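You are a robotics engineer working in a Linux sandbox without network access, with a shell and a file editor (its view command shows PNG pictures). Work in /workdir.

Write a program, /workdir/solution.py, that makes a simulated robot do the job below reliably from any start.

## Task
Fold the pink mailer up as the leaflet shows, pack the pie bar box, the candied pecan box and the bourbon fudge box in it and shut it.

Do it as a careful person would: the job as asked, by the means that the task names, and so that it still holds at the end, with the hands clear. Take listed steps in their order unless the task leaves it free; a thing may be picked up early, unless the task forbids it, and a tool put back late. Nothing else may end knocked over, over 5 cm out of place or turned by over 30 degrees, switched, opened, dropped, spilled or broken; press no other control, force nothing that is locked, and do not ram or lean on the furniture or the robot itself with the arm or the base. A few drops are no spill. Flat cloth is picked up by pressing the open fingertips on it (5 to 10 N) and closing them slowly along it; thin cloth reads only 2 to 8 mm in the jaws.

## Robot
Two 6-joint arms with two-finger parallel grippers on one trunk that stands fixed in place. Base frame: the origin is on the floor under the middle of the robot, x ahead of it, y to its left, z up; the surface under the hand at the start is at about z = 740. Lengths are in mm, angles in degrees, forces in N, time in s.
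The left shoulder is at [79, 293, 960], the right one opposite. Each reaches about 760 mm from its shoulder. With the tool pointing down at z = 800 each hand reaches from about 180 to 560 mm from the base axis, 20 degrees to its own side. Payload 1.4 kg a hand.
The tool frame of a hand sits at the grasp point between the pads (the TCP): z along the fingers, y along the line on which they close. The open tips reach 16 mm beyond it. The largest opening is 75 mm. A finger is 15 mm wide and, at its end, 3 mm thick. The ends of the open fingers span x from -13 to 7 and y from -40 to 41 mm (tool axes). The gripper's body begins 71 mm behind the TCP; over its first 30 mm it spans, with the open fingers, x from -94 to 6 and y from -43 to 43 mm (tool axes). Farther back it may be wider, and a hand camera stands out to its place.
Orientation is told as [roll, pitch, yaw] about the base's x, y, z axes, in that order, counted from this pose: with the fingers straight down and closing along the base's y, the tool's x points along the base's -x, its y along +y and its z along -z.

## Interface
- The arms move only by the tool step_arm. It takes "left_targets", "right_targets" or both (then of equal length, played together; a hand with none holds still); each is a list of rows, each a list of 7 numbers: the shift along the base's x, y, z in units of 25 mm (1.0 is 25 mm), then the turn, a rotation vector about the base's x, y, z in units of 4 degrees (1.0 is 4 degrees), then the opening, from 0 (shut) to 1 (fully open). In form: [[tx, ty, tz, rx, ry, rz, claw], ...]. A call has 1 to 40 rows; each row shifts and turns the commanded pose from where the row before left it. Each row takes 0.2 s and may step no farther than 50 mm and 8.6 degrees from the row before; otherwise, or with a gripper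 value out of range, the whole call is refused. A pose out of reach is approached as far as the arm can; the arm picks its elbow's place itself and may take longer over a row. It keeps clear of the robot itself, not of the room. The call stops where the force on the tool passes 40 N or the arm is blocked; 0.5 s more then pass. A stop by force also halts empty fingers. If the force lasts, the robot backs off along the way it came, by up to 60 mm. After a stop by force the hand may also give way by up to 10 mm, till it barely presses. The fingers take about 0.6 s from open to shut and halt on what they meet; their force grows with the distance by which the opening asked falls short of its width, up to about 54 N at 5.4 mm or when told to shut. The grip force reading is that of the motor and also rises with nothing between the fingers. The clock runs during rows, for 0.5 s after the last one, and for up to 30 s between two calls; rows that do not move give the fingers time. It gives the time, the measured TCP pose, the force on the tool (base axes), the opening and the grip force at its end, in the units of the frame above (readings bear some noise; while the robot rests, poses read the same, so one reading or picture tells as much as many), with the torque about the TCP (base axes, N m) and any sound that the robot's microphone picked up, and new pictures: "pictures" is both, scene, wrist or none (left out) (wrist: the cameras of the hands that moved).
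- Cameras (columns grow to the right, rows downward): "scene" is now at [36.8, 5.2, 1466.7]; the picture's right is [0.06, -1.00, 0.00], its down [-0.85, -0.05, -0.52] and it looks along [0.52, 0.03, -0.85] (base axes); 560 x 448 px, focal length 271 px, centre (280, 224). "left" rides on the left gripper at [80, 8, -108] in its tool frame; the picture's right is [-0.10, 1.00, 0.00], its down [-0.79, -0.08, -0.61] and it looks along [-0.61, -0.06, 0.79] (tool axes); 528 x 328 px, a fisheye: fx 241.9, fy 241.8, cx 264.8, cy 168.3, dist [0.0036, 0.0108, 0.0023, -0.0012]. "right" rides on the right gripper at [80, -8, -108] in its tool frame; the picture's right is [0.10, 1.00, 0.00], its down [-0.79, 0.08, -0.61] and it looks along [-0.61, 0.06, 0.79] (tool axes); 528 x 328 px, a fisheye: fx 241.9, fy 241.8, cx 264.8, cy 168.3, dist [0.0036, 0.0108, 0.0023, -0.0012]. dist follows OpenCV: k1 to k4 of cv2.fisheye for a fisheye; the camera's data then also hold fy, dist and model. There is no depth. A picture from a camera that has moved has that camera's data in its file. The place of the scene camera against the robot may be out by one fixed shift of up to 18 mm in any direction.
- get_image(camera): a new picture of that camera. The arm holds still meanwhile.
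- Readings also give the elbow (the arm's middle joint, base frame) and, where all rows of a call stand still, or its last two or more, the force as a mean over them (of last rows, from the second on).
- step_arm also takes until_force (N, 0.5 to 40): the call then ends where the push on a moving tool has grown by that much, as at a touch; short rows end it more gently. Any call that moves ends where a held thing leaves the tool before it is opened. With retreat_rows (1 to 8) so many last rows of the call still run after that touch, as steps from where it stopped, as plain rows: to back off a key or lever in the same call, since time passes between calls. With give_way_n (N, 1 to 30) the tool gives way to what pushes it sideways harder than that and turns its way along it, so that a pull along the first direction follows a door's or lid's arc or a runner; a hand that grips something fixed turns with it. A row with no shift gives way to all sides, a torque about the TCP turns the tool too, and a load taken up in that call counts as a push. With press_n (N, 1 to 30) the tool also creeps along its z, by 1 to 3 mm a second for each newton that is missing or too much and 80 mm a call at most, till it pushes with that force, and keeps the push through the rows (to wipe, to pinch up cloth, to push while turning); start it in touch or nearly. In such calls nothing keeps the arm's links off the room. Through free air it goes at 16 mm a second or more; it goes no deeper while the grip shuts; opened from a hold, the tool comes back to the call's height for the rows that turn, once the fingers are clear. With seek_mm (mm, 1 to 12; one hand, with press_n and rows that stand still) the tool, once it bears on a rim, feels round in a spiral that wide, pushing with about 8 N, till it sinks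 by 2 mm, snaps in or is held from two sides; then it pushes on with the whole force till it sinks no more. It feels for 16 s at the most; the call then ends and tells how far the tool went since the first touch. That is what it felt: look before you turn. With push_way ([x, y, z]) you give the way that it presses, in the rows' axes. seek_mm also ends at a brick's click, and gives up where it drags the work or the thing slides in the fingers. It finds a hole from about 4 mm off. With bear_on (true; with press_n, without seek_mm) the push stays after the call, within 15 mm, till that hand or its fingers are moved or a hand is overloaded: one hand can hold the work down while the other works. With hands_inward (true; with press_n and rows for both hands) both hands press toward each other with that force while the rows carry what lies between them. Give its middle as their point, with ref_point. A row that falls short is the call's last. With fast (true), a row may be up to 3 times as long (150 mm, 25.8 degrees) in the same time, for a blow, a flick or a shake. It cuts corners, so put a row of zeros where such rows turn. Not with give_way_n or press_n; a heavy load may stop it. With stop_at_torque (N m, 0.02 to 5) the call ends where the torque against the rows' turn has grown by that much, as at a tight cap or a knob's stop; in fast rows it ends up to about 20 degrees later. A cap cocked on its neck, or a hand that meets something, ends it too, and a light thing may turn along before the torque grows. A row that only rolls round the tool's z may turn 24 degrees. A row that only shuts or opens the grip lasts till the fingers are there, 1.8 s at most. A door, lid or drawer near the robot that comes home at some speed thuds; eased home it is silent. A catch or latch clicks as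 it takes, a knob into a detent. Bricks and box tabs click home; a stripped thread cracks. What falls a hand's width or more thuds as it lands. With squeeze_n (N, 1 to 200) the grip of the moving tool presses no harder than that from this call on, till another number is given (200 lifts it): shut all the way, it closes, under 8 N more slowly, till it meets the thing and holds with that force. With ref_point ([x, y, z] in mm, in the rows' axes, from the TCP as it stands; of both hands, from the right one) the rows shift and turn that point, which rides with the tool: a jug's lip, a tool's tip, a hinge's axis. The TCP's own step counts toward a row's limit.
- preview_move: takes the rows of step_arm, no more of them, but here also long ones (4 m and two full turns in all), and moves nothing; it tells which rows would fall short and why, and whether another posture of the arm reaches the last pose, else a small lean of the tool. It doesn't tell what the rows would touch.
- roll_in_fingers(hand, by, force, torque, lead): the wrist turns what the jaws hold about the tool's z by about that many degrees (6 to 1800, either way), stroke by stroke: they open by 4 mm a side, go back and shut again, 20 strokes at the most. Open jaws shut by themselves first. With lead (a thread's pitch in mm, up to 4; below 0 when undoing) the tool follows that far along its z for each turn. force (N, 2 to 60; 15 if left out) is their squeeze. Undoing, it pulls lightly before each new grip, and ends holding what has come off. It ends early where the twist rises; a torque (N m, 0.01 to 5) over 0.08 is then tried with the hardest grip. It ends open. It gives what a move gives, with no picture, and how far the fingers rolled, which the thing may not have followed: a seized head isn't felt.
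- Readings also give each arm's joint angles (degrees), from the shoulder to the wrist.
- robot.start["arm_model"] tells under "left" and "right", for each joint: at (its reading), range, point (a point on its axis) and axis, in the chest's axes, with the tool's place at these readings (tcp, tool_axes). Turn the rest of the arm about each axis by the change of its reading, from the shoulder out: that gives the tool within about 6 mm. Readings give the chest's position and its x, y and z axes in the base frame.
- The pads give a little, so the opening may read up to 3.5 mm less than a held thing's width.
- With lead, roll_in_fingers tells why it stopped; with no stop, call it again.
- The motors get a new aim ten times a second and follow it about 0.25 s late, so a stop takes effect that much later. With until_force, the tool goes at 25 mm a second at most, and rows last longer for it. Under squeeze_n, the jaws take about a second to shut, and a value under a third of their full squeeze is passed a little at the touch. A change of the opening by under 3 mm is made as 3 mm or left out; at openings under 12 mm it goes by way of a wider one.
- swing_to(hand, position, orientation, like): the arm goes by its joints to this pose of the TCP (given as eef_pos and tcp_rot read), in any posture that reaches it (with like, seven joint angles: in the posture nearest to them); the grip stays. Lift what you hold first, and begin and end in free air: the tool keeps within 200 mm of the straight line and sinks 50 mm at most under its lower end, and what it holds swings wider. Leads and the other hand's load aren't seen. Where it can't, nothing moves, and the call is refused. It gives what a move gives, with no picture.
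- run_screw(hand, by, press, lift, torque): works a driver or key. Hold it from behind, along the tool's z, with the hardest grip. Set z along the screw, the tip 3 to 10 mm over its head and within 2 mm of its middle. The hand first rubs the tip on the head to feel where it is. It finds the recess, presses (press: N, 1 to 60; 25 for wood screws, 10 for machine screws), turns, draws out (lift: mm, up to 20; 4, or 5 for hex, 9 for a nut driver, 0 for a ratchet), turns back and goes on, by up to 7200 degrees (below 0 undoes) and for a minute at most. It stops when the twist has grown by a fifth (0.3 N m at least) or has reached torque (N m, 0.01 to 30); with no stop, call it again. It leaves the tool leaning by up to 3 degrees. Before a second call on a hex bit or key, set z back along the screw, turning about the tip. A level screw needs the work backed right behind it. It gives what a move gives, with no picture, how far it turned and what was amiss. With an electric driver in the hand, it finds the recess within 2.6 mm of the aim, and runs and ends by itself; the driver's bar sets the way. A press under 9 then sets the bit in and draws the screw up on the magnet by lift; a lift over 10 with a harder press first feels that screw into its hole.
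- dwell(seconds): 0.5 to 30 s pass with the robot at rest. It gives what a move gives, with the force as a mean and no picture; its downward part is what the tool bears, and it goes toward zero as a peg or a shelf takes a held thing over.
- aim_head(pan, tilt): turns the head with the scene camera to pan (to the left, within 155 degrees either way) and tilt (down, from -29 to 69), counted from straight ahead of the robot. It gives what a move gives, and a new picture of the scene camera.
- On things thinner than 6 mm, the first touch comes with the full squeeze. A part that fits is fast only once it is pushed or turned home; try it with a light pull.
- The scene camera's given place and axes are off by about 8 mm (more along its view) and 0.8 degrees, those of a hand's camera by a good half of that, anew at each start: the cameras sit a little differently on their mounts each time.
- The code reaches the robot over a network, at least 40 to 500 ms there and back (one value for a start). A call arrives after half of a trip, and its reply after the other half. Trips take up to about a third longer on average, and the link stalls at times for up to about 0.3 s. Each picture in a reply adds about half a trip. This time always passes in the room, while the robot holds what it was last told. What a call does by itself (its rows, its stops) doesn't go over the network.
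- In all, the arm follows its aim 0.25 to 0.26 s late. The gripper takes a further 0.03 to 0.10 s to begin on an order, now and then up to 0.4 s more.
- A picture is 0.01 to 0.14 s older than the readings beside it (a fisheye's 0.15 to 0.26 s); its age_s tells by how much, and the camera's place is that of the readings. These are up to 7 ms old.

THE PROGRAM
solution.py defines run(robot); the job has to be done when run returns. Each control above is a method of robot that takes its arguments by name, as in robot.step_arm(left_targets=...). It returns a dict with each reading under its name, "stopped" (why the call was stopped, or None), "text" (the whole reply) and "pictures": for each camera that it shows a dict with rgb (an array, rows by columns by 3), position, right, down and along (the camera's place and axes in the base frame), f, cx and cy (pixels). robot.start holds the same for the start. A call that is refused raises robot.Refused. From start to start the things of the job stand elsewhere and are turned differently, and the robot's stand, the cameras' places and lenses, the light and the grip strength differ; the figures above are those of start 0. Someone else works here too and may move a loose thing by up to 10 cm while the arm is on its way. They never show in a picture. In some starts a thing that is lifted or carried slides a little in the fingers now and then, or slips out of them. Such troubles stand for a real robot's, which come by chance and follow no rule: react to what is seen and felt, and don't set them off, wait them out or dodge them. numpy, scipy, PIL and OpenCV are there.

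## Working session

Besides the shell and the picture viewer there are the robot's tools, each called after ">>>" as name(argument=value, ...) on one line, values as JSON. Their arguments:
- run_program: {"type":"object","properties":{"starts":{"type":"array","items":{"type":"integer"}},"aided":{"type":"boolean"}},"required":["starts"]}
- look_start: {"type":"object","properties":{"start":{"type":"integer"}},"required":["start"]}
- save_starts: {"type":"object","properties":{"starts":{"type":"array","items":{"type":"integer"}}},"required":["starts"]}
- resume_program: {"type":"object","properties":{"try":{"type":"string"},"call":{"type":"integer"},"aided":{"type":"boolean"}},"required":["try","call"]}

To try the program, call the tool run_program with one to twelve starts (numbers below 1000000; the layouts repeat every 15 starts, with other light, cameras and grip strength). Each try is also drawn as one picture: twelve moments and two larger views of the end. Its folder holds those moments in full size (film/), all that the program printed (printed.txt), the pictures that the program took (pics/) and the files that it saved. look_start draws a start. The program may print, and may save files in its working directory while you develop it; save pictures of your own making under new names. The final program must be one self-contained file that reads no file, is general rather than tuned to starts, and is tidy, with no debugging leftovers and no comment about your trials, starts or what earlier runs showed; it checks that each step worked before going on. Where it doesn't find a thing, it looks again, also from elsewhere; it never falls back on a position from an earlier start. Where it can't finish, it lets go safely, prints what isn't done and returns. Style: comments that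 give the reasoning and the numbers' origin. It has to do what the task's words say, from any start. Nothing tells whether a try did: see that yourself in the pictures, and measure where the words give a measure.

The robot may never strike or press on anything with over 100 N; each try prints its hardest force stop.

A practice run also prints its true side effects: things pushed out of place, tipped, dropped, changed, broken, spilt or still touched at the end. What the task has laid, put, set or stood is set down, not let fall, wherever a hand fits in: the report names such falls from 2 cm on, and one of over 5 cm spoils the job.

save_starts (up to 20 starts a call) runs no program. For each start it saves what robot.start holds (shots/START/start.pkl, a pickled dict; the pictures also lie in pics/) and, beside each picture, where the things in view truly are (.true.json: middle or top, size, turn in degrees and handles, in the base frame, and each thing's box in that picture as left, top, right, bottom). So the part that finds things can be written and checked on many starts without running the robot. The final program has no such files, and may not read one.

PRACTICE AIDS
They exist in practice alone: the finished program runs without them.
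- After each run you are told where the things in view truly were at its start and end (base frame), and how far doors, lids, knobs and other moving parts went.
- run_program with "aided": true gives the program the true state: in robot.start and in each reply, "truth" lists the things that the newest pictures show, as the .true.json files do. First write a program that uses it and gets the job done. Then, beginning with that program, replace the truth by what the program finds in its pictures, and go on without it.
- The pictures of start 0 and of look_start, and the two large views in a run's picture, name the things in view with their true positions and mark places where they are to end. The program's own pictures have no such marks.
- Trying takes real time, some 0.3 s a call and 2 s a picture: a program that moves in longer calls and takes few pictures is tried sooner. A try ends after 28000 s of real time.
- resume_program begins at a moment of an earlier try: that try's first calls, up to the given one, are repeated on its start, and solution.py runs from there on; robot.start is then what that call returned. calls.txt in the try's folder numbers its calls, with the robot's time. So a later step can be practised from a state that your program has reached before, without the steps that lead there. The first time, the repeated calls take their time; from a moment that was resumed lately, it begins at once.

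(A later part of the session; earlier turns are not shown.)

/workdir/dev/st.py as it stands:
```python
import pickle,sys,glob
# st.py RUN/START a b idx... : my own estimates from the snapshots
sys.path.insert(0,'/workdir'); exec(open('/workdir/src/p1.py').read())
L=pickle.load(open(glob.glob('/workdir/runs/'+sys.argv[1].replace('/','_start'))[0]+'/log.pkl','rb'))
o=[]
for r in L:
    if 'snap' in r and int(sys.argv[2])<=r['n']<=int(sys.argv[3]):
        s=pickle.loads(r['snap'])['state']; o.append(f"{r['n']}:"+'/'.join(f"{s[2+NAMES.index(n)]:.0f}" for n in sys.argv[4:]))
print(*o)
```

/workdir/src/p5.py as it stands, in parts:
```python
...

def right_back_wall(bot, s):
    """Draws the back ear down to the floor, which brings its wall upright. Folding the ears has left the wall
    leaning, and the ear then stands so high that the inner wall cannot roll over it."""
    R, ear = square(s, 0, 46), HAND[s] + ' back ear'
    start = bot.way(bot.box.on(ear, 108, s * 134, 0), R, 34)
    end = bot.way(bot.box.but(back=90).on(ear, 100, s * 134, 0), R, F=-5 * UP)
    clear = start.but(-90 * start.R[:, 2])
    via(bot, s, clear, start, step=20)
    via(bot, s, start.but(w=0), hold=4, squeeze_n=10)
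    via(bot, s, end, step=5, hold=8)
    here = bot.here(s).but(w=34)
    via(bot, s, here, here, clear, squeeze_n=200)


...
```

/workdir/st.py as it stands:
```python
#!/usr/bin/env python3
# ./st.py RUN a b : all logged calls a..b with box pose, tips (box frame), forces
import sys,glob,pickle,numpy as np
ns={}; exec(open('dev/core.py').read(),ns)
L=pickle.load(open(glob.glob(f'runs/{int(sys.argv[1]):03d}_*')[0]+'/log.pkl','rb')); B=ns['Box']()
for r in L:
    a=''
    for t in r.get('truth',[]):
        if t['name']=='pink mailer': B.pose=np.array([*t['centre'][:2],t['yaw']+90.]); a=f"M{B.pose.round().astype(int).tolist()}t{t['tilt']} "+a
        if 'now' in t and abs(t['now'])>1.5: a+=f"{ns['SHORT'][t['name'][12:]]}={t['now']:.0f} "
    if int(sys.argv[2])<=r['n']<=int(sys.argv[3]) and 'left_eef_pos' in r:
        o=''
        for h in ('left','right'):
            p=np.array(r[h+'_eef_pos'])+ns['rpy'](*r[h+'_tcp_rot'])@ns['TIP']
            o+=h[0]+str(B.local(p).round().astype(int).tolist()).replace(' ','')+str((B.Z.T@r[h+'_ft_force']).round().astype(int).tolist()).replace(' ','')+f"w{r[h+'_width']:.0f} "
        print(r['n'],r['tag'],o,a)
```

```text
truly, at the start (base frame, mm): pink mailer middle [363.0, -15.0, 741.0], turned -134.0 degrees; pie bar box middle [307.0, 307.0, 750.0], turned -144.0 degrees; pink mailer inside top [366.0, -18.0, 743.0], turned -134.0 degrees; candied pecan box middle [537.0, 256.0, 750.0], turned 6.0 degrees; bourbon fudge box middle [426.0, -349.0, 750.0], turned 167.0 degrees; pink mailer left front ear middle [384.0, 143.0, 741.0], turned to -0.0 degrees (shut 90.0, open 0.0); pink mailer front wall middle [294.0, 51.0, 741.0], turned to 0.0 degrees (shut 90.0, open 0.0); pink mailer right outer wall middle [270.0, -113.0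, 741.0], turned to 0.0 degrees (shut 90.0, open 0.0); pink mailer right front ear middle [206.0, -43.0, 741.0], turned to -0.0 degrees (shut 90.0, open 0.0); pink mailer right wall top middle [246.0, -138.0, 741.0], turned to 0.0 degrees (shut 90.0, open 0.0); pink mailer right inner wall middle [222.0, -163.0, 741.0], turned to 0.0 degrees (shut 90.0, open 0.0); pink mailer right back ear middle [343.0, -173.0, 741.0], turned to 0.0 degrees (shut 90.0, open 0.0); pink mailer left outer wall middle [456.0, 83.0, 741.0], turned to 0.0 degrees (shut 90.0, open 0.0); pink mailer left wall top middle [480.0, 108.0, 741.0], turned to 0.0 degrees (shut 90.0, open 0.0); pink mailer back wall middle [433.0, -81.0, 741.0], turned to -0.0 degrees (shut 90.0, open 0.0); pink mailer left inner wall middle [504.0, 133.0, 741.0], turned to 0.0 degrees (shut 90.0, open 0.0)
truly, at the end (base frame, mm): pink mailer middle [432.0, -3.0, 741.0], turned -91.0 degrees; pie bar box middle [415.0, 412.0, 750.0], turned -90.0 degrees; pink mailer inside top [436.0, -3.0, 743.0], turned -91.0 degrees; candied pecan box middle [418.0, 493.0, 750.0], turned 89.0 degrees; bourbon fudge box middle [412.0, -439.0, 750.0], turned 91.0 degrees; pink mailer right wall top middle [431.0, -145.0, 795.0], turned to 37.5 degrees (shut 90.0, open 0.0); pink mailer right lid wing middle [515.0, -119.0, 867.0], turned to 0.1 degrees (shut 90.0, open 0.0); pink mailer left lid wing middle [518.0, 112.0, 867.0], turned to 0.2 degrees (shut 90.0, open 0.0); pink mailer right inner wall middle [431.0, -116.0, 807.0], turned to 73.1 degrees (shut 90.0, open 0.0); pink mailer left inner wall middle [434.0, 201.0, 742.0], turned to -0.1 degrees (shut 90.0, open 0.0); pink mailer right outer wall middle [431.0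, -126.0, 766.0], turned to 51.9 degrees (shut 90.0, open 0.0); pink mailer left front ear middle [394.0, 100.0, 775.0], turned to 84.7 degrees (shut 90.0, open 0.0); pink mailer left wall top middle [434.0, 167.0, 742.0], turned to -0.1 degrees (shut 90.0, open 0.0); pink mailer right front ear middle [392.0, -103.0, 775.0], turned to 89.5 degrees (shut 90.0, open 0.0); pink mailer right back ear middle [472.0, -107.0, 776.0], turned to 81.7 degrees (shut 90.0, open 0.0); pink mailer left back ear middle [474.0, 102.0, 776.0], turned to 79.8 degrees (shut 90.0, open 0.0)
truly, parts that move: pink mailer left front ear turns from 90 (shut) to 0 (open) degrees: -0 at the start, -70.7 to 157.3 on the way, 84.7 at the end; pink mailer front wall turns from 90 (shut) to 0 (open) degrees: 0 at the start, 0 to 159.3 on the way, 83.5 at the end; pink mailer right outer wall turns from 90 (shut) to 0 (open) degrees: 0 at the start, 0 to 91 on the way, 51.9 at the end; pink mailer right front ear turns from 90 (shut) to 0 (open) degrees: -0 at the start, -70.7 to 169.8 on the way, 89.5 at the end; pink mailer right wall top turns from 90 (shut) to 0 (open) degrees: 0 at the start, 0 to 73.1 on the way, 37.5 at the end; pink mailer right inner wall turns from 90 (shut) to 0 (open) degrees: 0 at the start, 0 to 122.1 on the way, 73.1 at the end; pink mailer right back ear turns from 90 (shut) to 0 (open) degrees: 0 at the start, -13.2 to 155.9 on the way, 81.7 at the end; pink mailer left outer wall turns from 90 (shut) to 0 (open) degrees: 0 at the start, 0 to 1.1 on the way, 0.1 at the end
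  ! 23 lower:966 stopped in row 5 (right hand): the force on the tool changed by as much as was asked; the commanded 
  ! 32 lower:966 stopped in row 5 (left hand): the force on the tool changed by as much as was asked; the commanded p
  ! 41 lower:966 stopped in row 5 (left hand): the force on the tool changed by as much as was asked; the commanded p
Not finished: ('roll_side', -1) did not work

start 17: the program ran to its end; ended at 441 s after 141 calls; force stops 0; side effects: none; picture: runs/083_start17/film.png
truly, at the start (base frame, mm): pink mailer middle [334.0, -128.0, 741.0], turned -79.0 degrees; pie bar box middle [298.0, 241.0, 750.0], turned -110.0 degrees; pink mailer inside top [338.0, -127.0, 743.0], turned -79.0 degrees; candied pecan box middle [446.0, 277.0, 750.0], turned 151.0 degrees; bourbon fudge box middle [596.0, -369.0, 750.0], turned 130.0 degrees; pink mailer left inner wall middle [297.0, 73.0, 741.0], turned to 0.0 degrees (shut 90.0, open 0.0); pink mailer left wall top middle [303.0, 39.0, 741.0], turned to 0.0 degrees (shut 90.0, open 0.0); pink mailer front wall middle [241.0, -145.0, 741.0], turned to 0.0 degrees (shut 90.0, open 0.0); pink mailer left outer wall middle [310.0, 5.0, 741.0], turned to 0.0 degrees (shut 90.0, open 0.0); pink mailer left front ear middle [218.0, -18.0, 741.0], turned to -0.0 degrees (shut 90.0, open 0.0); pink mailer right front ear middle [265.0, -271.0, 741.0], turned to -0.0 degrees (shut 90.0, open 0.0); pink mailer right outer wall middle [359.0, -260.0, 741.0], turned to 0.0 degrees (shut 90.0, open 0.0); pink mailer right wall top middle [365.0, -295.0, 741.0], turned to 0.0 degrees (shut 90.0, open 0.0); pink mailer left back ear middle [403.0, 16.0, 741.0], turned to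 0.0 degrees (shut 90.0, open 0.0); pink mailer back wall middle [428.0, -110.0, 741.0], turned to -0.0 degrees (shut 90.0, open 0.0); pink mailer right inner wall middle [372.0, -328.0, 741.0], turned to 0.0 degrees (shut 90.0, open 0.0)
truly, at the end (base frame, mm): pink mailer middle [413.0, 36.0, 742.0], turned 179.0 degrees; pie bar box middle [414.0, 499.0, 750.0], turned -89.0 degrees; pink mailer inside top [413.0, 32.0, 744.0], turned 179.0 degrees; candied pecan box middle [415.0, 418.0, 750.0], turned 90.0 degrees; bourbon fudge box middle [415.0, -437.0, 750.0], turned 90.0 degrees; pink mailer tuck flap middle [409.0, -242.0, 761.0], turned to 17.2 degrees (shut 90.0, open 0.0); pink mailer lid middle [410.0, -154.0, 746.0], turned to 5.2 degrees (shut 90.0, open 0.0); pink mailer right lid wing middle [295.0, -153.0, 746.0], turned to 0.1 degrees (shut 90.0, open 0.0); pink mailer front wall middle [415.0, 131.0, 742.0], turned to 0.6 degrees (shut 90.0, open 0.0); pink mailer right front ear middle [286.0, 132.0, 742.0], turned to 0.0 degrees (shut 90.0, open 0.0); pink mailer left lid wing middle [526.0, -157.0, 746.0], turned to 0.2 degrees (shut 90.0, open 0.0); pink mailer back wall middle [412.0, -60.0, 742.0], turned to -1.7 degrees (shut 90.0, open 0.0); pink mailer left front ear middle [543.0, 128.0, 742.0], turned to 0.0 degrees (shut 90.0, open 0.0); pink mailer right back ear middle [283.0, -57.0, 742.0], turned to 0.1 degrees (shut 90.0, open 0.0); pink mailer right outer wall middle [278.0, 38.0, 742.0], turned to 0.0 degrees (shut 90.0, open 0.0); pink mailer left back ear middle [540.0, -60.0, 742.0], turned to 0.2 degrees (shut 90.0, open 0.0)
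truly, parts that move: pink mailer left inner wall turns from 90 (shut) to 0 (open) degrees: 0 at the start, -0.1 to 0.1 on the way, 0.1 at the end; pink mailer left wall top turns from 90 (shut) to 0 (open) degrees: 0 at the start, -0.1 to 0 on the way, -0.1 at the end; pink mailer front wall turns from 90 (shut) to 0 (open) degrees: 0 at the start, 0 to 0.8 on the way, 0.6 at the end; pink mailer left outer wall turns from 90 (shut) to 0 (open) degrees: 0 at the start, -0.1 to 0.2 on the way, 0.1 at the end; pink mailer left front ear turns from 90 (shut) to 0 (open) degrees: -0 at the start, -0 to 0.2 on the way, 0 at the end; pink mailer right front ear turns from 90 (shut) to 0 (open) degrees: -0 at the start, -0 to 0.1 on the way, 0 at the end; pink mailer right outer wall turns from 90 (shut) to 0 (open) degrees: 0 at the start, -0.1 to 0.1 on the way, 0 at the end; pink mailer right wall top turns from 90 (shut) to 0 (open) degrees: 0 at the start, 0 to 0 on the way, 0 at the end
Not finished: ('crease_front',) did not work

start 24: the program ran to its end; ended at 1060 s after 344 calls; force stops 0; side effects: none; picture: runs/083_start24/film.png
truly, at the start (base frame, mm): pink mailer middle [412.0, -146.0, 741.0], turned -37.0 degrees; pie bar box middle [375.0, 321.0, 750.0], turned 17.0 degrees; pink mailer inside top [414.0, -143.0, 743.0], turned -37.0 degrees; candied pecan box middle [476.0, 441.0, 750.0], turned -13.0 degrees; bourbon fudge box middle [409.0, -345.0, 750.0], turned 44.0 degrees; pink mailer left outer wall middle [304.0, -65.0, 741.0], turned to 0.0 degrees (shut 90.0, open 0.0); pink mailer left front ear middle [252.0, -144.0, 741.0], turned to -0.0 degrees (shut 90.0, open 0.0); pink mailer left wall top middle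 [276.0, -44.0, 741.0], turned to 0.0 degrees (shut 90.0, open 0.0); pink mailer front wall middle [354.0, -222.0, 741.0], turned to 0.0 degrees (shut 90.0, open 0.0); pink mailer left inner wall middle [249.0, -24.0, 741.0], turned to 0.0 degrees (shut 90.0, open 0.0); pink mailer left back ear middle [366.0, 6.0, 741.0], turned to 0.0 degrees (shut 90.0, open 0.0); pink mailer back wall middle [469.0, -70.0, 741.0], turned to -0.0 degrees (shut 90.0, open 0.0); pink mailer left lid wing middle [434.0, 75.0, 741.0], turned to 0.0 degrees (shut 90.0, open 0.0); pink mailer right front ear middle [458.0, -299.0, 741.0], turned to -0.0 degrees (shut 90.0, open 0.0); pink mailer right outer wall middle [520.0, -228.0, 741.0], turned to 0.0 degrees (shut 90.0, open 0.0); pink mailer lid middle [526.0, 5.0, 741.0], turned to 0.0 degrees (shut 90.0, open 0.0)
truly, at the end (base frame, mm): pink mailer front wall middle [391.0, 101.0, 773.0], turned to 89.3 degrees (shut 90.0, open 0.0); pink mailer tuck flap middle [392.0, 98.0, 772.0], turned to 88.6 degrees (shut 90.0, open 0.0); pink mailer lid middle [397.0, 36.0, 802.0], turned to 91.0 degrees (shut 90.0, open 0.0); pink mailer left wall top middle [497.0, 45.0, 805.0], turned to 83.1 degrees (shut 90.0, open 0.0); pink mailer right wall top middle [297.0, 28.0, 805.0], turned to 82.7 degrees (shut 90.0, open 0.0); pink mailer back wall middle [402.0, -27.0, 773.0], turned to 91.1 degrees (shut 90.0, open 0.0); pink mailer left inner wall middle [493.0, 45.0, 774.0], turned to 96.2 degrees (shut 90.0, open 0.0); pink mailer right inner wall middle [301.0, 28.0, 774.0], turned to 96.6 degrees (shut 90.0, open 0.0); pink mailer left outer wall middle [500.0, 45.0, 773.0], turned to 89.6 degrees (shut 90.0, open 0.0); pink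 mailer right outer wall middle [294.0, 28.0, 773.0], turned to 89.6 degrees (shut 90.0, open 0.0)
truly, parts that move: pink mailer left outer wall turns from 90 (shut) to 0 (open) degrees: 0 at the start, 0 to 90.4 on the way, 89.6 at the end; pink mailer left front ear turns from 90 (shut) to 0 (open) degrees: -0 at the start, -61.1 to 157.9 on the way, 89.6 at the end; pink mailer left wall top turns from 90 (shut) to 0 (open) degrees: 0 at the start, -0.1 to 99.1 on the way, 83.1 at the end; pink mailer front wall turns from 90 (shut) to 0 (open) degrees: 0 at the start, 0 to 156.8 on the way, 89.3 at the end; pink mailer left inner wall turns from 90 (shut) to 0 (open) degrees: 0 at the start, 0 to 110.3 on the way, 96.2 at the end; pink mailer left back ear turns from 90 (shut) to 0 (open) degrees: 0 at the start, -49.4 to 153 on the way, 89.6 at the end; pink mailer back wall turns from 90 (shut) to 0 (open) degrees: -0 at the start, -2.5 to 154.1 on the way, 91.1 at the end; pink mailer left lid wing turns from 90 (shut) to 0 (open) degrees: 0 at the start, 0 to 172 on the way, 98.7 at the end
  ! 23 lower:966 stopped in row 5 (right hand): the force on the tool changed by as much as was asked; the commanded 
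  ! 32 lower:966 stopped in row 5 (left hand): the force on the tool changed by as much as was asked; the commanded p
  ! 282 lower:966 stopped in row 8 (left hand): the force on the tool changed by as much as was asked; the commanded p
  ! 292 lower:966 stopped in row 8 (left hand): the force on the tool changed by as much as was asked; the commanded p
  ! 315 lower:966 stopped in row 8 (right hand): the force on the tool changed by as much as was asked; the commanded

start 29: the program ran to its end; ended at 1008 s after 322 calls; force stops 0; side effects: none; picture: runs/083_start29/film.png
truly, at the start (base frame, mm): pink mailer middle [513.0, -52.0, 741.0], turned 9.0 degrees; pie bar box middle [312.0, 320.0, 750.0], turned 22.0 degrees; pink mailer inside top [513.0, -48.0, 743.0], turned 9.0 degrees; candied pecan box middle [497.0, 393.0, 750.0], turned -5.0 degrees; bourbon fudge box middle [377.0, -222.0, 750.0], turned 52.0 degrees; pink mailer left inner wall middle [312.0, -83.0, 741.0], turned to 0.0 degrees (shut 90.0, open 0.0); pink mailer left wall top middle [346.0, -78.0, 741.0], turned to 0.0 degrees (shut 90.0, open 0.0); pink mailer left lid wing middle [370.0, 119.0, 741.0], turned to 0.0 degrees (shut 90.0, open 0.0); pink mailer left outer wall middle [380.0, -72.0, 741.0], turned to 0.0 degrees (shut 90.0, open 0.0); pink mailer left front ear middle [401.0, -164.0, 741.0], turned to -0.0 degrees (shut 90.0, open 0.0); pink mailer tuck flap middle [471.0, 225.0, 741.0], turned to -0.0 degrees (shut 90.0, open 0.0); pink mailer lid middle [485.0, 136.0, 741.0], turned to 0.0 degrees (shut 90.0, open 0.0); pink mailer left back ear middle [372.0, 22.0, 741.0], turned to 0.0 degrees (shut 90.0, open 0.0); pink mailer back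 wall middle [499.0, 43.0, 741.0], turned to -0.0 degrees (shut 90.0, open 0.0); pink mailer front wall middle [528.0, -146.0, 741.0], turned to 0.0 degrees (shut 90.0, open 0.0); pink mailer right lid wing middle [599.0, 155.0, 741.0], turned to 0.0 degrees (shut 90.0, open 0.0)
truly, at the end (base frame, mm): pink mailer middle [401.0, -9.0, 741.0], turned -96.0 degrees; pie bar box middle [409.0, 44.0, 753.0], turned 80.0 degrees; pink mailer inside top [405.0, -10.0, 743.0], turned -96.0 degrees; candied pecan box middle [399.0, -64.0, 753.0], turned -93.0 degrees; bourbon fudge box middle [424.0, -449.0, 750.0], turned 88.0 degrees; pink mailer right lid wing middle [463.0, -105.0, 872.0], turned to 98.5 degrees (shut 90.0, open 0.0); pink mailer left lid wing middle [482.0, 71.0, 872.0], turned to 98.3 degrees (shut 90.0, open 0.0); pink mailer left wall top middle [412.0, 90.0, 805.0], turned to 83.0 degrees (shut 90.0, open 0.0); pink mailer right wall top middle [391.0, -109.0, 805.0], turned to 84.9 degrees (shut 90.0, open 0.0); pink mailer left outer wall middle [413.0, 94.0, 773.0], turned to 89.6 degrees (shut 90.0, open 0.0); pink mailer right outer wall middle [390.0, -112.0, 773.0], turned to 89.6 degrees (shut 90.0, open 0.0); pink mailer left inner wall middle [412.0, 87.0, 774.0], turned to 96.3 degrees (shut 90.0, open 0.0); pink mailer right inner wall middle [391.0, -105.0, 774.0], turned to 94.4 degrees (shut 90.0, open 0.0); pink mailer tuck flap middle [512.0, -21.0, 944.0], turned to 41.2 degrees (shut 90.0, open 0.0); pink mailer lid middle [493.0, -19.0, 861.0], turned to -24.6 degrees (shut 90.0, open 0.0); pink mailer front wall middle [338.0, -2.0, 773.0], turned to 90.1 degrees (shut 90.0, open 0.0)
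truly, parts that move: pink mailer left inner wall turns from 90 (shut) to 0 (open) degrees: 0 at the start, 0 to 106.1 on the way, 96.3 at the end; pink mailer left wall top turns from 90 (shut) to 0 (open) degrees: 0 at the start, -0.1 to 99.2 on the way, 83 at the end; pink mailer left lid wing turns from 90 (shut) to 0 (open) degrees: 0 at the start, 0 to 172 on the way, 98.3 at the end; pink mailer left outer wall turns from 90 (shut) to 0 (open) degrees: 0 at the start, -0.1 to 90.4 on the way, 89.6 at the end; pink mailer left front ear turns from 90 (shut) to 0 (open) degrees: -0 at the start, -62.9 to 165.4 on the way, 89.6 at the end; pink mailer tuck flap turns from 90 (shut) to 0 (open) degrees: -0 at the start, -0 to 105.2 on the way, 41.2 at the end; pink mailer lid turns from 90 (shut) to 0 (open) degrees: 0 at the start, -49.2 to 28.8 on the way, -24.6 at the end; pink mailer left back ear turns from 90 (shut) to 0 (open) degrees: 0 at the start, -64 to 163 on the way, 89.6 at the end
  ! 23 lower:966 stopped in row 5 (left hand): the force on the tool changed by as much as was asked; the commanded p
  ! 293 lower:966 stopped in row 8 (left hand): the force on the tool changed by as much as was asked; the commanded p
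Not finished: ('spread',) did not work

start 20: the program ran to its end; ended at 1102 s after 357 calls; force stops 1, the hardest at 40 N; side effects: none; picture: runs/083_start20/film.png
truly, at the start (base frame, mm): pink mailer middle [470.0, 65.0, 741.0], turned -56.0 degrees; pie bar box middle [444.0, 399.0, 750.0], turned -75.0 degrees; pink mailer inside top [474.0, 67.0, 743.0], turned -56.0 degrees; candied pecan box middle [618.0, 373.0, 750.0], turned 65.0 degrees; bourbon fudge box middle [423.0, -327.0, 750.0], turned -136.0 degrees; pink mailer left inner wall middle [356.0, 234.0, 741.0], turned to 0.0 degrees (shut 90.0, open 0.0); pink mailer left wall top middle [375.0, 205.0, 741.0], turned to 0.0 degrees (shut 90.0, open 0.0); pink mailer left outer wall middle [395.0, 176.0, 741.0], turned to 0.0 degrees (shut 90.0, open 0.0); pink mailer left front ear middle [320.0, 118.0, 741.0], turned to -0.0 degrees (shut 90.0, open 0.0); pink mailer front wall middle [391.0, 11.0, 741.0], turned to 0.0 degrees (shut 90.0, open 0.0); pink mailer left back ear middle [476.0, 224.0, 741.0], turned to 0.0 degrees (shut 90.0, open 0.0); pink mailer right front ear middle [464.0, -95.0, 741.0], turned to -0.0 degrees (shut 90.0, open 0.0); pink mailer back wall middle [550.0, 118.0, 741.0], turned to -0.0 degrees (shut 90.0, open 0.0); pink mailer left lid wing middle [564.0, 267.0, 741.0], turned to 0.0 degrees (shut 90.0, open 0.0); pink mailer right outer wall middle [546.0, -47.0, 741.0], turned to 0.0 degrees (shut 90.0, open 0.0); pink mailer lid middle [627.0, 171.0, 741.0], turned to 0.0 degrees (shut 90.0, open 0.0)
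truly, at the end (base frame, mm): pink mailer front wall middle [393.0, 89.0, 773.0], turned to 89.7 degrees (shut 90.0, open 0.0); pink mailer lid middle [399.0, 25.0, 802.0], turned to 91.4 degrees (shut 90.0, open 0.0); pink mailer left wall top middle [499.0, 35.0, 805.0], turned to 82.4 degrees (shut 90.0, open 0.0); pink mailer back wall middle [405.0, -38.0, 773.0], turned to 90.7 degrees (shut 90.0, open 0.0); pink mailer right wall top middle [299.0, 16.0, 805.0], turned to 83.0 degrees (shut 90.0, open 0.0); pink mailer left inner wall middle [495.0, 35.0, 774.0], turned to 96.9 degrees (shut 90.0, open 0.0); pink mailer left outer wall middle [502.0, 35.0, 773.0], turned to 89.6 degrees (shut 90.0, open 0.0); pink mailer right inner wall middle [303.0, 16.0, 774.0], turned to 96.3 degrees (shut 90.0, open 0.0); pink mailer right outer wall middle [296.0, 15.0, 773.0], turned to 89.6 degrees (shut 90.0, open 0.0)
truly, parts that move: pink mailer left inner wall turns from 90 (shut) to 0 (open) degrees: 0 at the start, 0 to 111.2 on the way, 96.9 at the end; pink mailer left wall top turns from 90 (shut) to 0 (open) degrees: 0 at the start, -0.1 to 99.1 on the way, 82.4 at the end; pink mailer left outer wall turns from 90 (shut) to 0 (open) degrees: 0 at the start, -0.1 to 90.4 on the way, 89.6 at the end; pink mailer left front ear turns from 90 (shut) to 0 (open) degrees: -0 at the start, -69.8 to 162.6 on the way, 89.6 at the end; pink mailer front wall turns from 90 (shut) to 0 (open) degrees: 0 at the start, 0 to 159.6 on the way, 89.7 at the end; pink mailer left back ear turns from 90 (shut) to 0 (open) degrees: 0 at the start, -48.8 to 157.3 on the way, 89.6 at the end; pink mailer right front ear turns from 90 (shut) to 0 (open) degrees: -0 at the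 start, -69.8 to 171.6 on the way, 89.6 at the end; pink mailer back wall turns from 90 (shut) to 0 (open) degrees: -0 at the start, -0.7 to 153.7 on the way, 90.7 at the end
  ! 23 lower:966 stopped in row 5 (right hand): the force on the tool changed by as much as was asked; the commanded 
  ! 239 fold_wing:1441 stopped in row 2 (right hand): the force on the tool passed its limit at 40 N (the readings are from
  FAILED 239 fold_wing[1] FAILED stopped in row 2 (right hand): the force on the tool passed its limit 
  ! 240 lower:966 stopped in row 4 (left hand): the force on the tool changed by as much as was asked; the commanded p
  ! 286 lower:966 stopped in row 8 (left hand): the force on the tool changed by as much as was asked; the commanded p
  ! 296 lower:966 stopped in row 8 (left hand): the force on the tool changed by as much as was asked; the commanded p
  ! 318 lower:966 stopped in row 8 (right hand): the force on the tool changed by as much as was asked; the commanded
```

```bash
cd /workdir && cp -r src src_083; for s in 6 11 12; do echo S$s; ./eq 083/$s | grep -A20 raise_walls | cut -c1-130 | head -14; done
```

```text
S6
117 raise_walls [407,32,-93] li0 tu45 fr95 ba95 Lfe-37 Lbe-32 Rfe-37 Rbe-32 | .87 
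125 carry [433,8,-15]  | .92 
133 carry [437,2,1]  | .90 
143 fold_ear[1,-1] [444,-7,-6] Lfe87 | .94 
151 carry [440,3,1]  | .92 
161 fold_ear[1,1] [441,5,1] Lbe84 | .90  Lbe+9
171 fold_ear[-1,-1] [449,15,7] Rfe90 | .93  Lbe+7
180 fold_ear[-1,1] [451,14,7]  | .93  Lbe+6
188 crease_side[-1] [448,14,7] Rou22 | .92 
223 roll_side[-1] [448,17,7] fr91 ba88 Rbe90 Rou52 Rto38 Rin73 | .94 
232 carry [438,4,2]  | .91 
261 roll_side[-1] [435,5,3]  | .90 
292 roll_side[-1] [432,7,3] li-4 ba85 | .87 
325 roll_side[-1] [446,11,4] fr87 | .93 
S11
95 raise_walls [401,49,-88] li0 tu45 fr94 ba88 Lfe-33 Lbe-14 Rfe-33 Rbe-14 | .92  Rbe-6
103 carry [427,21,-14]  | .95 
112 carry [438,6,1]  | .92 
121 fold_ear[1,-1] [449,-3,-6] Lfe86 Rfe-29 | .91 e[-3,0,-1]
129 carry [437,6,0] Rfe-32 | .91 
138 fold_ear[1,1] [441,9,0] Lbe79 | .92 
147 fold_ear[-1,-1] [450,19,6] Rfe89 | .93 e[-3,1,0]
157 fold_ear[-1,1] [453,17,6] Rbe80 | .88 e[-3,2,0]
165 crease_side[-1] [451,16,7] Rou20 | .87 e[-3,1,0]
197 roll_side[-1] [451,17,7] fr91 ba83 Rbe90 Rou52 Rto37 Rin72 | .92 
205 carry [437,11,2] Rbe81 | .83  Rbe+9
236 roll_side[-1] [444,11,3] fr88 | .90  Rbe+9
269 roll_side[-1] [461,12,4]  | .85  Rbe+8
277 carry [435,11,2]  | .86 e[-3,1,-0] Rbe+9
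S12
110 raise_walls [413,62,-91] li0 tu46 fr95 ba81 Lfe-38 Rfe-38 | .85  li-7 tu+7 Rbe-20
119 carry [423,11,-16]  | .90 
127 carry [431,-2,-1]  | .95 
138 fold_ear[1,-1] [442,-11,-10] Lfe85 Rfe-33 | .92 
147 carry [427,-5,-1]  | .93 
156 fold_ear[1,1] [430,-2,-1] Lbe80 | .91 
165 fold_ear[-1,-1] [439,7,5] Rfe90 | .91 
174 fold_ear[-1,1] [441,5,5]  | .90 
182 crease_side[-1] [440,5,5] Rou21 | .90 
216 roll_side[-1] [441,6,5] fr91 Rou52 Rbe90 Rto38 Rin72 | .89 
249 roll_side[-1] [459,10,5] fr85 | .91 
258 carry [427,-3,0] Rbe82 | .89  Rbe+8
292 roll_side[-1] [442,-2,0] Rbe90 | .81 
327 roll_side[-1] [463,0,0]  | .85 
```

```bash
cd /workdir && D='li|tu|Lfe|Lbe|Lwi|Rwi'; ./trs 083/6 189 206 'roll_side|right_back|hold_front|click' "$D" 150 | cut -d: -f2- | sed 's/M\[[^]]*\]//' ; echo; ./trs 083/11 166 182 'roll_side|right_back|hold_front|click' "$D" 150 | cut -d: -f2-| sed 's/M\[[^]]*\]//'; echo;  ./trs 083/12 183 200 'roll_side|right_back|hold_front|click' "$D" 150 | cut -d: -f2-| sed 's/M\[[^]]*\]//'; python3 dev/st.py 083/6 180 188 front back;  python3 dev/st.py 083/11 157 165 front back;  python3 dev/st.py 083/12 174 182 front back
```

```text
1337 l[-65,52,40]F[-1,0,10]w3
1352 r[36,-105,52]F[-4,-2,2]w34
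1353 r[36,-103,52]F[-1,0,2]w3  fr91 ba81 Rfe89 Rbe90 Rou21
1354 r[30,-103,39]F[-6,-1,11]w3  fr91 ba90 Rfe89 Rbe91 Rou21
1356 r[-29,-102,112]F[3,2,-1]w34
1383 r[-8,-214,14]F[1,-1,-3]w0
1384 r[-8,-123,74]F[0,-1,-1]w62  fr91 Rfe90 Rbe90 Rou90 Rto5 Rin4
1387 r[-9,-87,76]F[-1,-9,4]w63  fr92 Rfe90 Rbe90 Rou90 Rto34 Rin12
1388 r[-2,-83,53]F[-2,-9,5]w50  fr92 ba89 Rfe90 Rbe90 Rou90 Rto66 Rin32
1389 l[-62,52,43]F[0,1,0]w3 r[9,-81,26]F[-0,-0,1]w43 STOP 9 : held
1389 l[-64,55,40]F[1,1,11]w3 r[6,-79,22]F[-0,-4,4]w42
1394 l[-65,51,43]F[0,0,2]w3 r[-5,-89,13]F[-0,-1,1]w34  fr91 ba89 Rfe90 Rbe89 Rou88 Rto66 Rin90 STOP 4 : held
1394 l[-68,52,40]F[0,1,9]w3 r[-6,-87,11]F[-1,-5,3]w35  fr91 ba89 Rfe90 Rbe90 Rou89 Rto65 Rin90
1395 r[-6,-101,11]F[4,1,-4]w9  fr91 ba89 Rfe90 Rbe90 Rou90 Rto65 Rin115
1396 r[-8,-97,29]F[3,2,-4]w16

1337 l[-64,52,44]F[-1,-2,12]w3
1352 r[41,-106,55]F[-3,-0,2]w34
1353 r[40,-100,55]F[-2,-1,2]w3  fr90 ba76 Rfe87 Rbe88 Rou20
1354 r[35,-98,48]F[-7,-1,16]w3  fr90 ba80 Rfe87 Rbe89 Rou20
1356 r[-20,-104,115]F[3,1,-2]w34
1383 r[-6,-214,15]F[2,-1,-2]w0
1384 r[-9,-123,75]F[2,-2,-2]w65  fr90 ba79 Rfe89 Rbe89 Rou87 Rto5 Rin4
1387 r[-10,-82,78]F[-1,-7,4]w65  fr90 ba79 Rfe93 Rbe92 Rou90 Rto33 Rin13
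1388 r[-6,-78,53]F[0,-7,5]w49  fr90 ba81 Rfe108 Rbe98 Rou91 Rto72 Rin27
1389 r[4,-76,22]F[-2,-3,3]w42
1394 r[-6,-81,14]F[-1,-3,4]w34  fr90 ba82 Rfe90 Rbe89 Rou89 Rto64 Rin91
1395 r[-4,-97,14]F[2,2,-5]w8  fr90 ba83 Rfe90 Rbe90 Rou90 Rto65 Rin115
1396 r[-4,-94,31]F[-0,2,-3]w17
1397 r[-10,-97,31]F[1,2,-0]w8  fr90 ba83 Rfe90 Rbe90 Rou90 Rto62 Rin117

1337 l[-63,54,42]F[-2,1,12]w3
1352 r[45,-104,53]F[-3,-0,2]w35
1353 r[43,-102,53]F[1,2,-0]w3  fr91 ba71 Rfe88 Rbe90 Rou20
1354 r[28,-101,37]F[-2,-0,6]w3  fr91 ba88 Rfe88 Rbe90 Rou20
1356 r[-19,-101,118]F[2,2,-2]w34
1383 r[-5,-217,14]F[-0,-1,1]w0
1384 r[-10,-125,74]F[1,-2,-1]w65  fr91 Rfe90 Rbe89 Rou88 Rto5 Rin4
1387 r[-10,-85,76]F[-3,-9,4]w65  fr91 Rfe97 Rbe92 Rou91 Rto35 Rin13
1388 r[-4,-81,52]F[-2,-9,5]w50  fr91 ba81 Rfe110 Rbe98 Rou91 Rto73 Rin26
1389 r[6,-78,23]F[-1,-5,6]w40
1394 l[-65,53,44]F[-0,2,1]w3 r[-5,-85,13]F[-0,-1,-0]w35  fr91 ba82 Rfe90 Rbe89 Rou89 Rto66 Rin89 STOP 4 : held
1394 l[-67,55,41]F[-0,6,16]w3 r[-7,-83,12]F[-1,-3,2]w35  fr90 ba82 Rfe90 Rbe89 Rou89 Rto66 Rin89
1395 r[-7,-98,12]F[4,2,-4]w8 t1 fr91 ba83 Rfe90 Rbe90 Rou90 Rto67 Rin113
1396 r[-8,-95,31]F[-0,-1,-3]w17
1397 r[-11,-98,31]F[2,-0,0]w9 t1 fr91 ba83 Rfe90 Rbe90 Rou90 Rto63 Rin117
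180:77/82 188:77/82
157:76/75 165:77/74
174:78/69 182:79/70
```

```bash
cd /workdir && D='li|tu|Lfe|Lbe|Lwi|Rwi'; for r in 083/1 083/3 083/8 083/24 083/29 083/20; do echo $r; f=runs/${r/\//_start}/trace.txt; a=$(grep -m1 "== .*crease_side" $f | cut -d' ' -f2); python3 dev/st.py $r $a $a front back; ./trs $r $a $((a+22)) 'roll_side:13(7[6-9]|8.|9[0-3]).*Rou|right_back.*ba' "$D" 150 | cut -d: -f2- | sed 's/M\[[^]]*\]//' | head -7; done
```

```text
083/1
192:79/52
1353 r[66,-98,59]F[-3,-0,1]w2  fr91 ba72 Rfe90 Rbe90 Rou19
1354 r[45,-96,50]F[-1,-0,9]w2  fr91 ba91 Rfe90 Rbe90 Rou19
1384 r[-7,-126,74]F[2,-1,-4]w64  fr91 Rfe90 Rbe89 Rou86 Rto5 Rin4
1387 r[-7,-84,77]F[-2,-6,4]w65  fr91 Rfe90 Rbe90 Rou90 Rto33 Rin12
1388 r[-2,-79,54]F[-2,-6,4]w50  fr91 ba87 Rfe91 Rbe90 Rou90 Rto81 Rin12
083/3
179:79/75
1353 r[44,-100,51]F[-2,0,0]w3  fr90 ba76 Rfe89 Rbe88 Rou20
1354 r[31,-100,40]F[-3,0,8]w3  fr90 ba90 Rfe89 Rbe88 Rou20
1384 r[-7,-124,74]F[3,-1,-1]w62  fr90 ba86 Rfe89 Rbe89 Rou86 Rto5 Rin4
1387 r[-6,-82,77]F[-3,-8,4]w65  fr90 ba86 Rfe90 Rbe90 Rou90 Rto33 Rin13
1388 r[-1,-79,52]F[-4,-8,5]w50  fr90 ba86 Rfe93 Rbe92 Rou90 Rto85 Rin11
083/8
193:77/80
1353 r[40,-103,51]F[-1,1,-1]w2  fr90 ba81 Rfe81 Rbe88 Rou18
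1354 r[36,-102,47]F[-8,-0,15]w2  fr90 ba83 Rfe81 Rbe89 Rou18
1384 r[-8,-122,74]F[0,-1,-1]w62  fr89 Rfe90 Rbe90 Rou90 Rto5 Rin4
1387 r[-8,-85,77]F[-4,-9,6]w65  fr90 Rfe90 Rbe90 Rou90 Rto34 Rin12
1388 r[-4,-81,54]F[-2,-10,6]w50  fr90 ba84 Rfe99 Rbe93 Rou91 Rto80 Rin13
083/24
176:79/79
1353 r[39,-101,51]F[-0,1,2]w3  fr90 ba78 Rfe87 Rbe91 Rou22
1354 r[31,-101,42]F[-7,-1,14]w3  fr90 ba86 Rfe87 Rbe91 Rou22
1384 r[-9,-123,74]F[2,-0,-2]w62  fr90 Rfe90 Rbe90 Rou89 Rto4 Rin4
1387 r[-7,-87,77]F[-1,-10,5]w63  fr90 Rfe91 Rbe91 Rou90 Rto36 Rin12
1388 r[-2,-82,53]F[1,-5,4]w50  fr90 ba86 Rfe98 Rbe94 Rou91 Rto88 Rin10
083/29
185:80/80
1353 r[36,-103,52]F[-1,0,2]w3  fr90 ba80 Rfe78 Rbe90 Rou12
1354 r[25,-105,40]F[-5,1,11]w3  fr90 ba92 Rfe78 Rbe90 Rou13
1384 r[-13,-127,74]F[2,-0,-2]w64  fr89 Rfe89 Rbe89 Rou87 Rto5 Rin4
1387 r[-13,-87,77]F[-2,-8,4]w65  fr90 Rfe90 Rbe90 Rou90 Rto32 Rin13
1388 r[-8,-84,53]F[-1,-7,5]w50  fr90 ba91 Rfe90 Rbe90 Rou90 Rto80 Rin12
083/20
163:79/76
1353 r[41,-100,53]F[-2,0,0]w3  fr90 ba77 Rfe89 Rbe89 Rou20
1354 r[34,-101,45]F[-7,-1,14]w3  fr90 ba85 Rfe89 Rbe89 Rou20
1384 r[-7,-124,76]F[1,-1,-2]w65  fr90 Rfe90 Rbe89 Rou88 Rto5 Rin4
1387 r[-7,-85,79]F[-2,-7,4]w65  fr90 Rfe91 Rbe91 Rou90 Rto32 Rin13
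1388 r[-3,-80,55]F[-3,-7,4]w51  fr90 ba84 Rfe107 Rbe96 Rou91 Rto80 Rin12
```

```bash
cd /workdir && for r in 083_start11 083_start8 083_start12 083_start3 083_start20; do grep -m2 -E "right_back_wall:135[34]" runs/$r/trace.txt | cut -c1-140 | sed 's/right_back_wall//'; done; n=$(grep -m1 "right_back_wall:1354" runs/083_start11/trace.txt | cut -d' ' -f1); ./m.py 083/11 $((n-1))-${n}s $((n+4))-$((n+5))s c=2 crop=150,90,420,330 f=2.2
```

```text
171 :1353 r[40,-100,55]F[-2,-1,2]w3 M[451,14,7] fr90 ba76 Lfe86 Lbe79 Rfe87 Rbe88 Rou20
172 :1354 r[35,-98,48]F[-7,-1,16]w3 M[451,14,7] fr90 ba80 Lfe86 Lbe79 Rfe87 Rbe89 Rou20
199 :1353 r[40,-103,51]F[-1,1,-1]w2 M[428,-13,-4] fr90 ba81 Lfe84 Lbe83 Rfe81 Rbe88 Rou18
200 :1354 r[36,-102,47]F[-8,-0,15]w2 M[428,-13,-4] fr90 ba83 Lfe84 Lbe83 Rfe81 Rbe89 Rou18
188 :1353 r[43,-102,53]F[1,2,-0]w3 M[441,5,5] fr91 ba71 Lfe85 Lbe80 Rfe88 Rbe90 Rou20
189 :1354 r[28,-101,37]F[-2,-0,6]w3 M[441,5,5] fr91 ba88 Lfe85 Lbe80 Rfe88 Rbe90 Rou20
185 :1353 r[44,-100,51]F[-2,0,0]w3 M[433,-7,0] fr90 ba76 Lfe85 Lbe82 Rfe89 Rbe88 Rou20
186 :1354 r[31,-100,40]F[-3,0,8]w3 M[433,-7,0] fr90 ba90 Lfe85 Lbe82 Rfe89 Rbe88 Rou20
177 :1353 r[41,-100,53]F[-2,0,0]w3 M[435,-6,0] fr90 ba77 Lfe86 Lbe82 Rfe89 Rbe89 Rou20
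178 :1354 r[34,-101,45]F[-7,-1,14]w3 M[435,-6,0] fr90 ba85 Lfe86 Lbe82 Rfe89 Rbe89 Rou20
```

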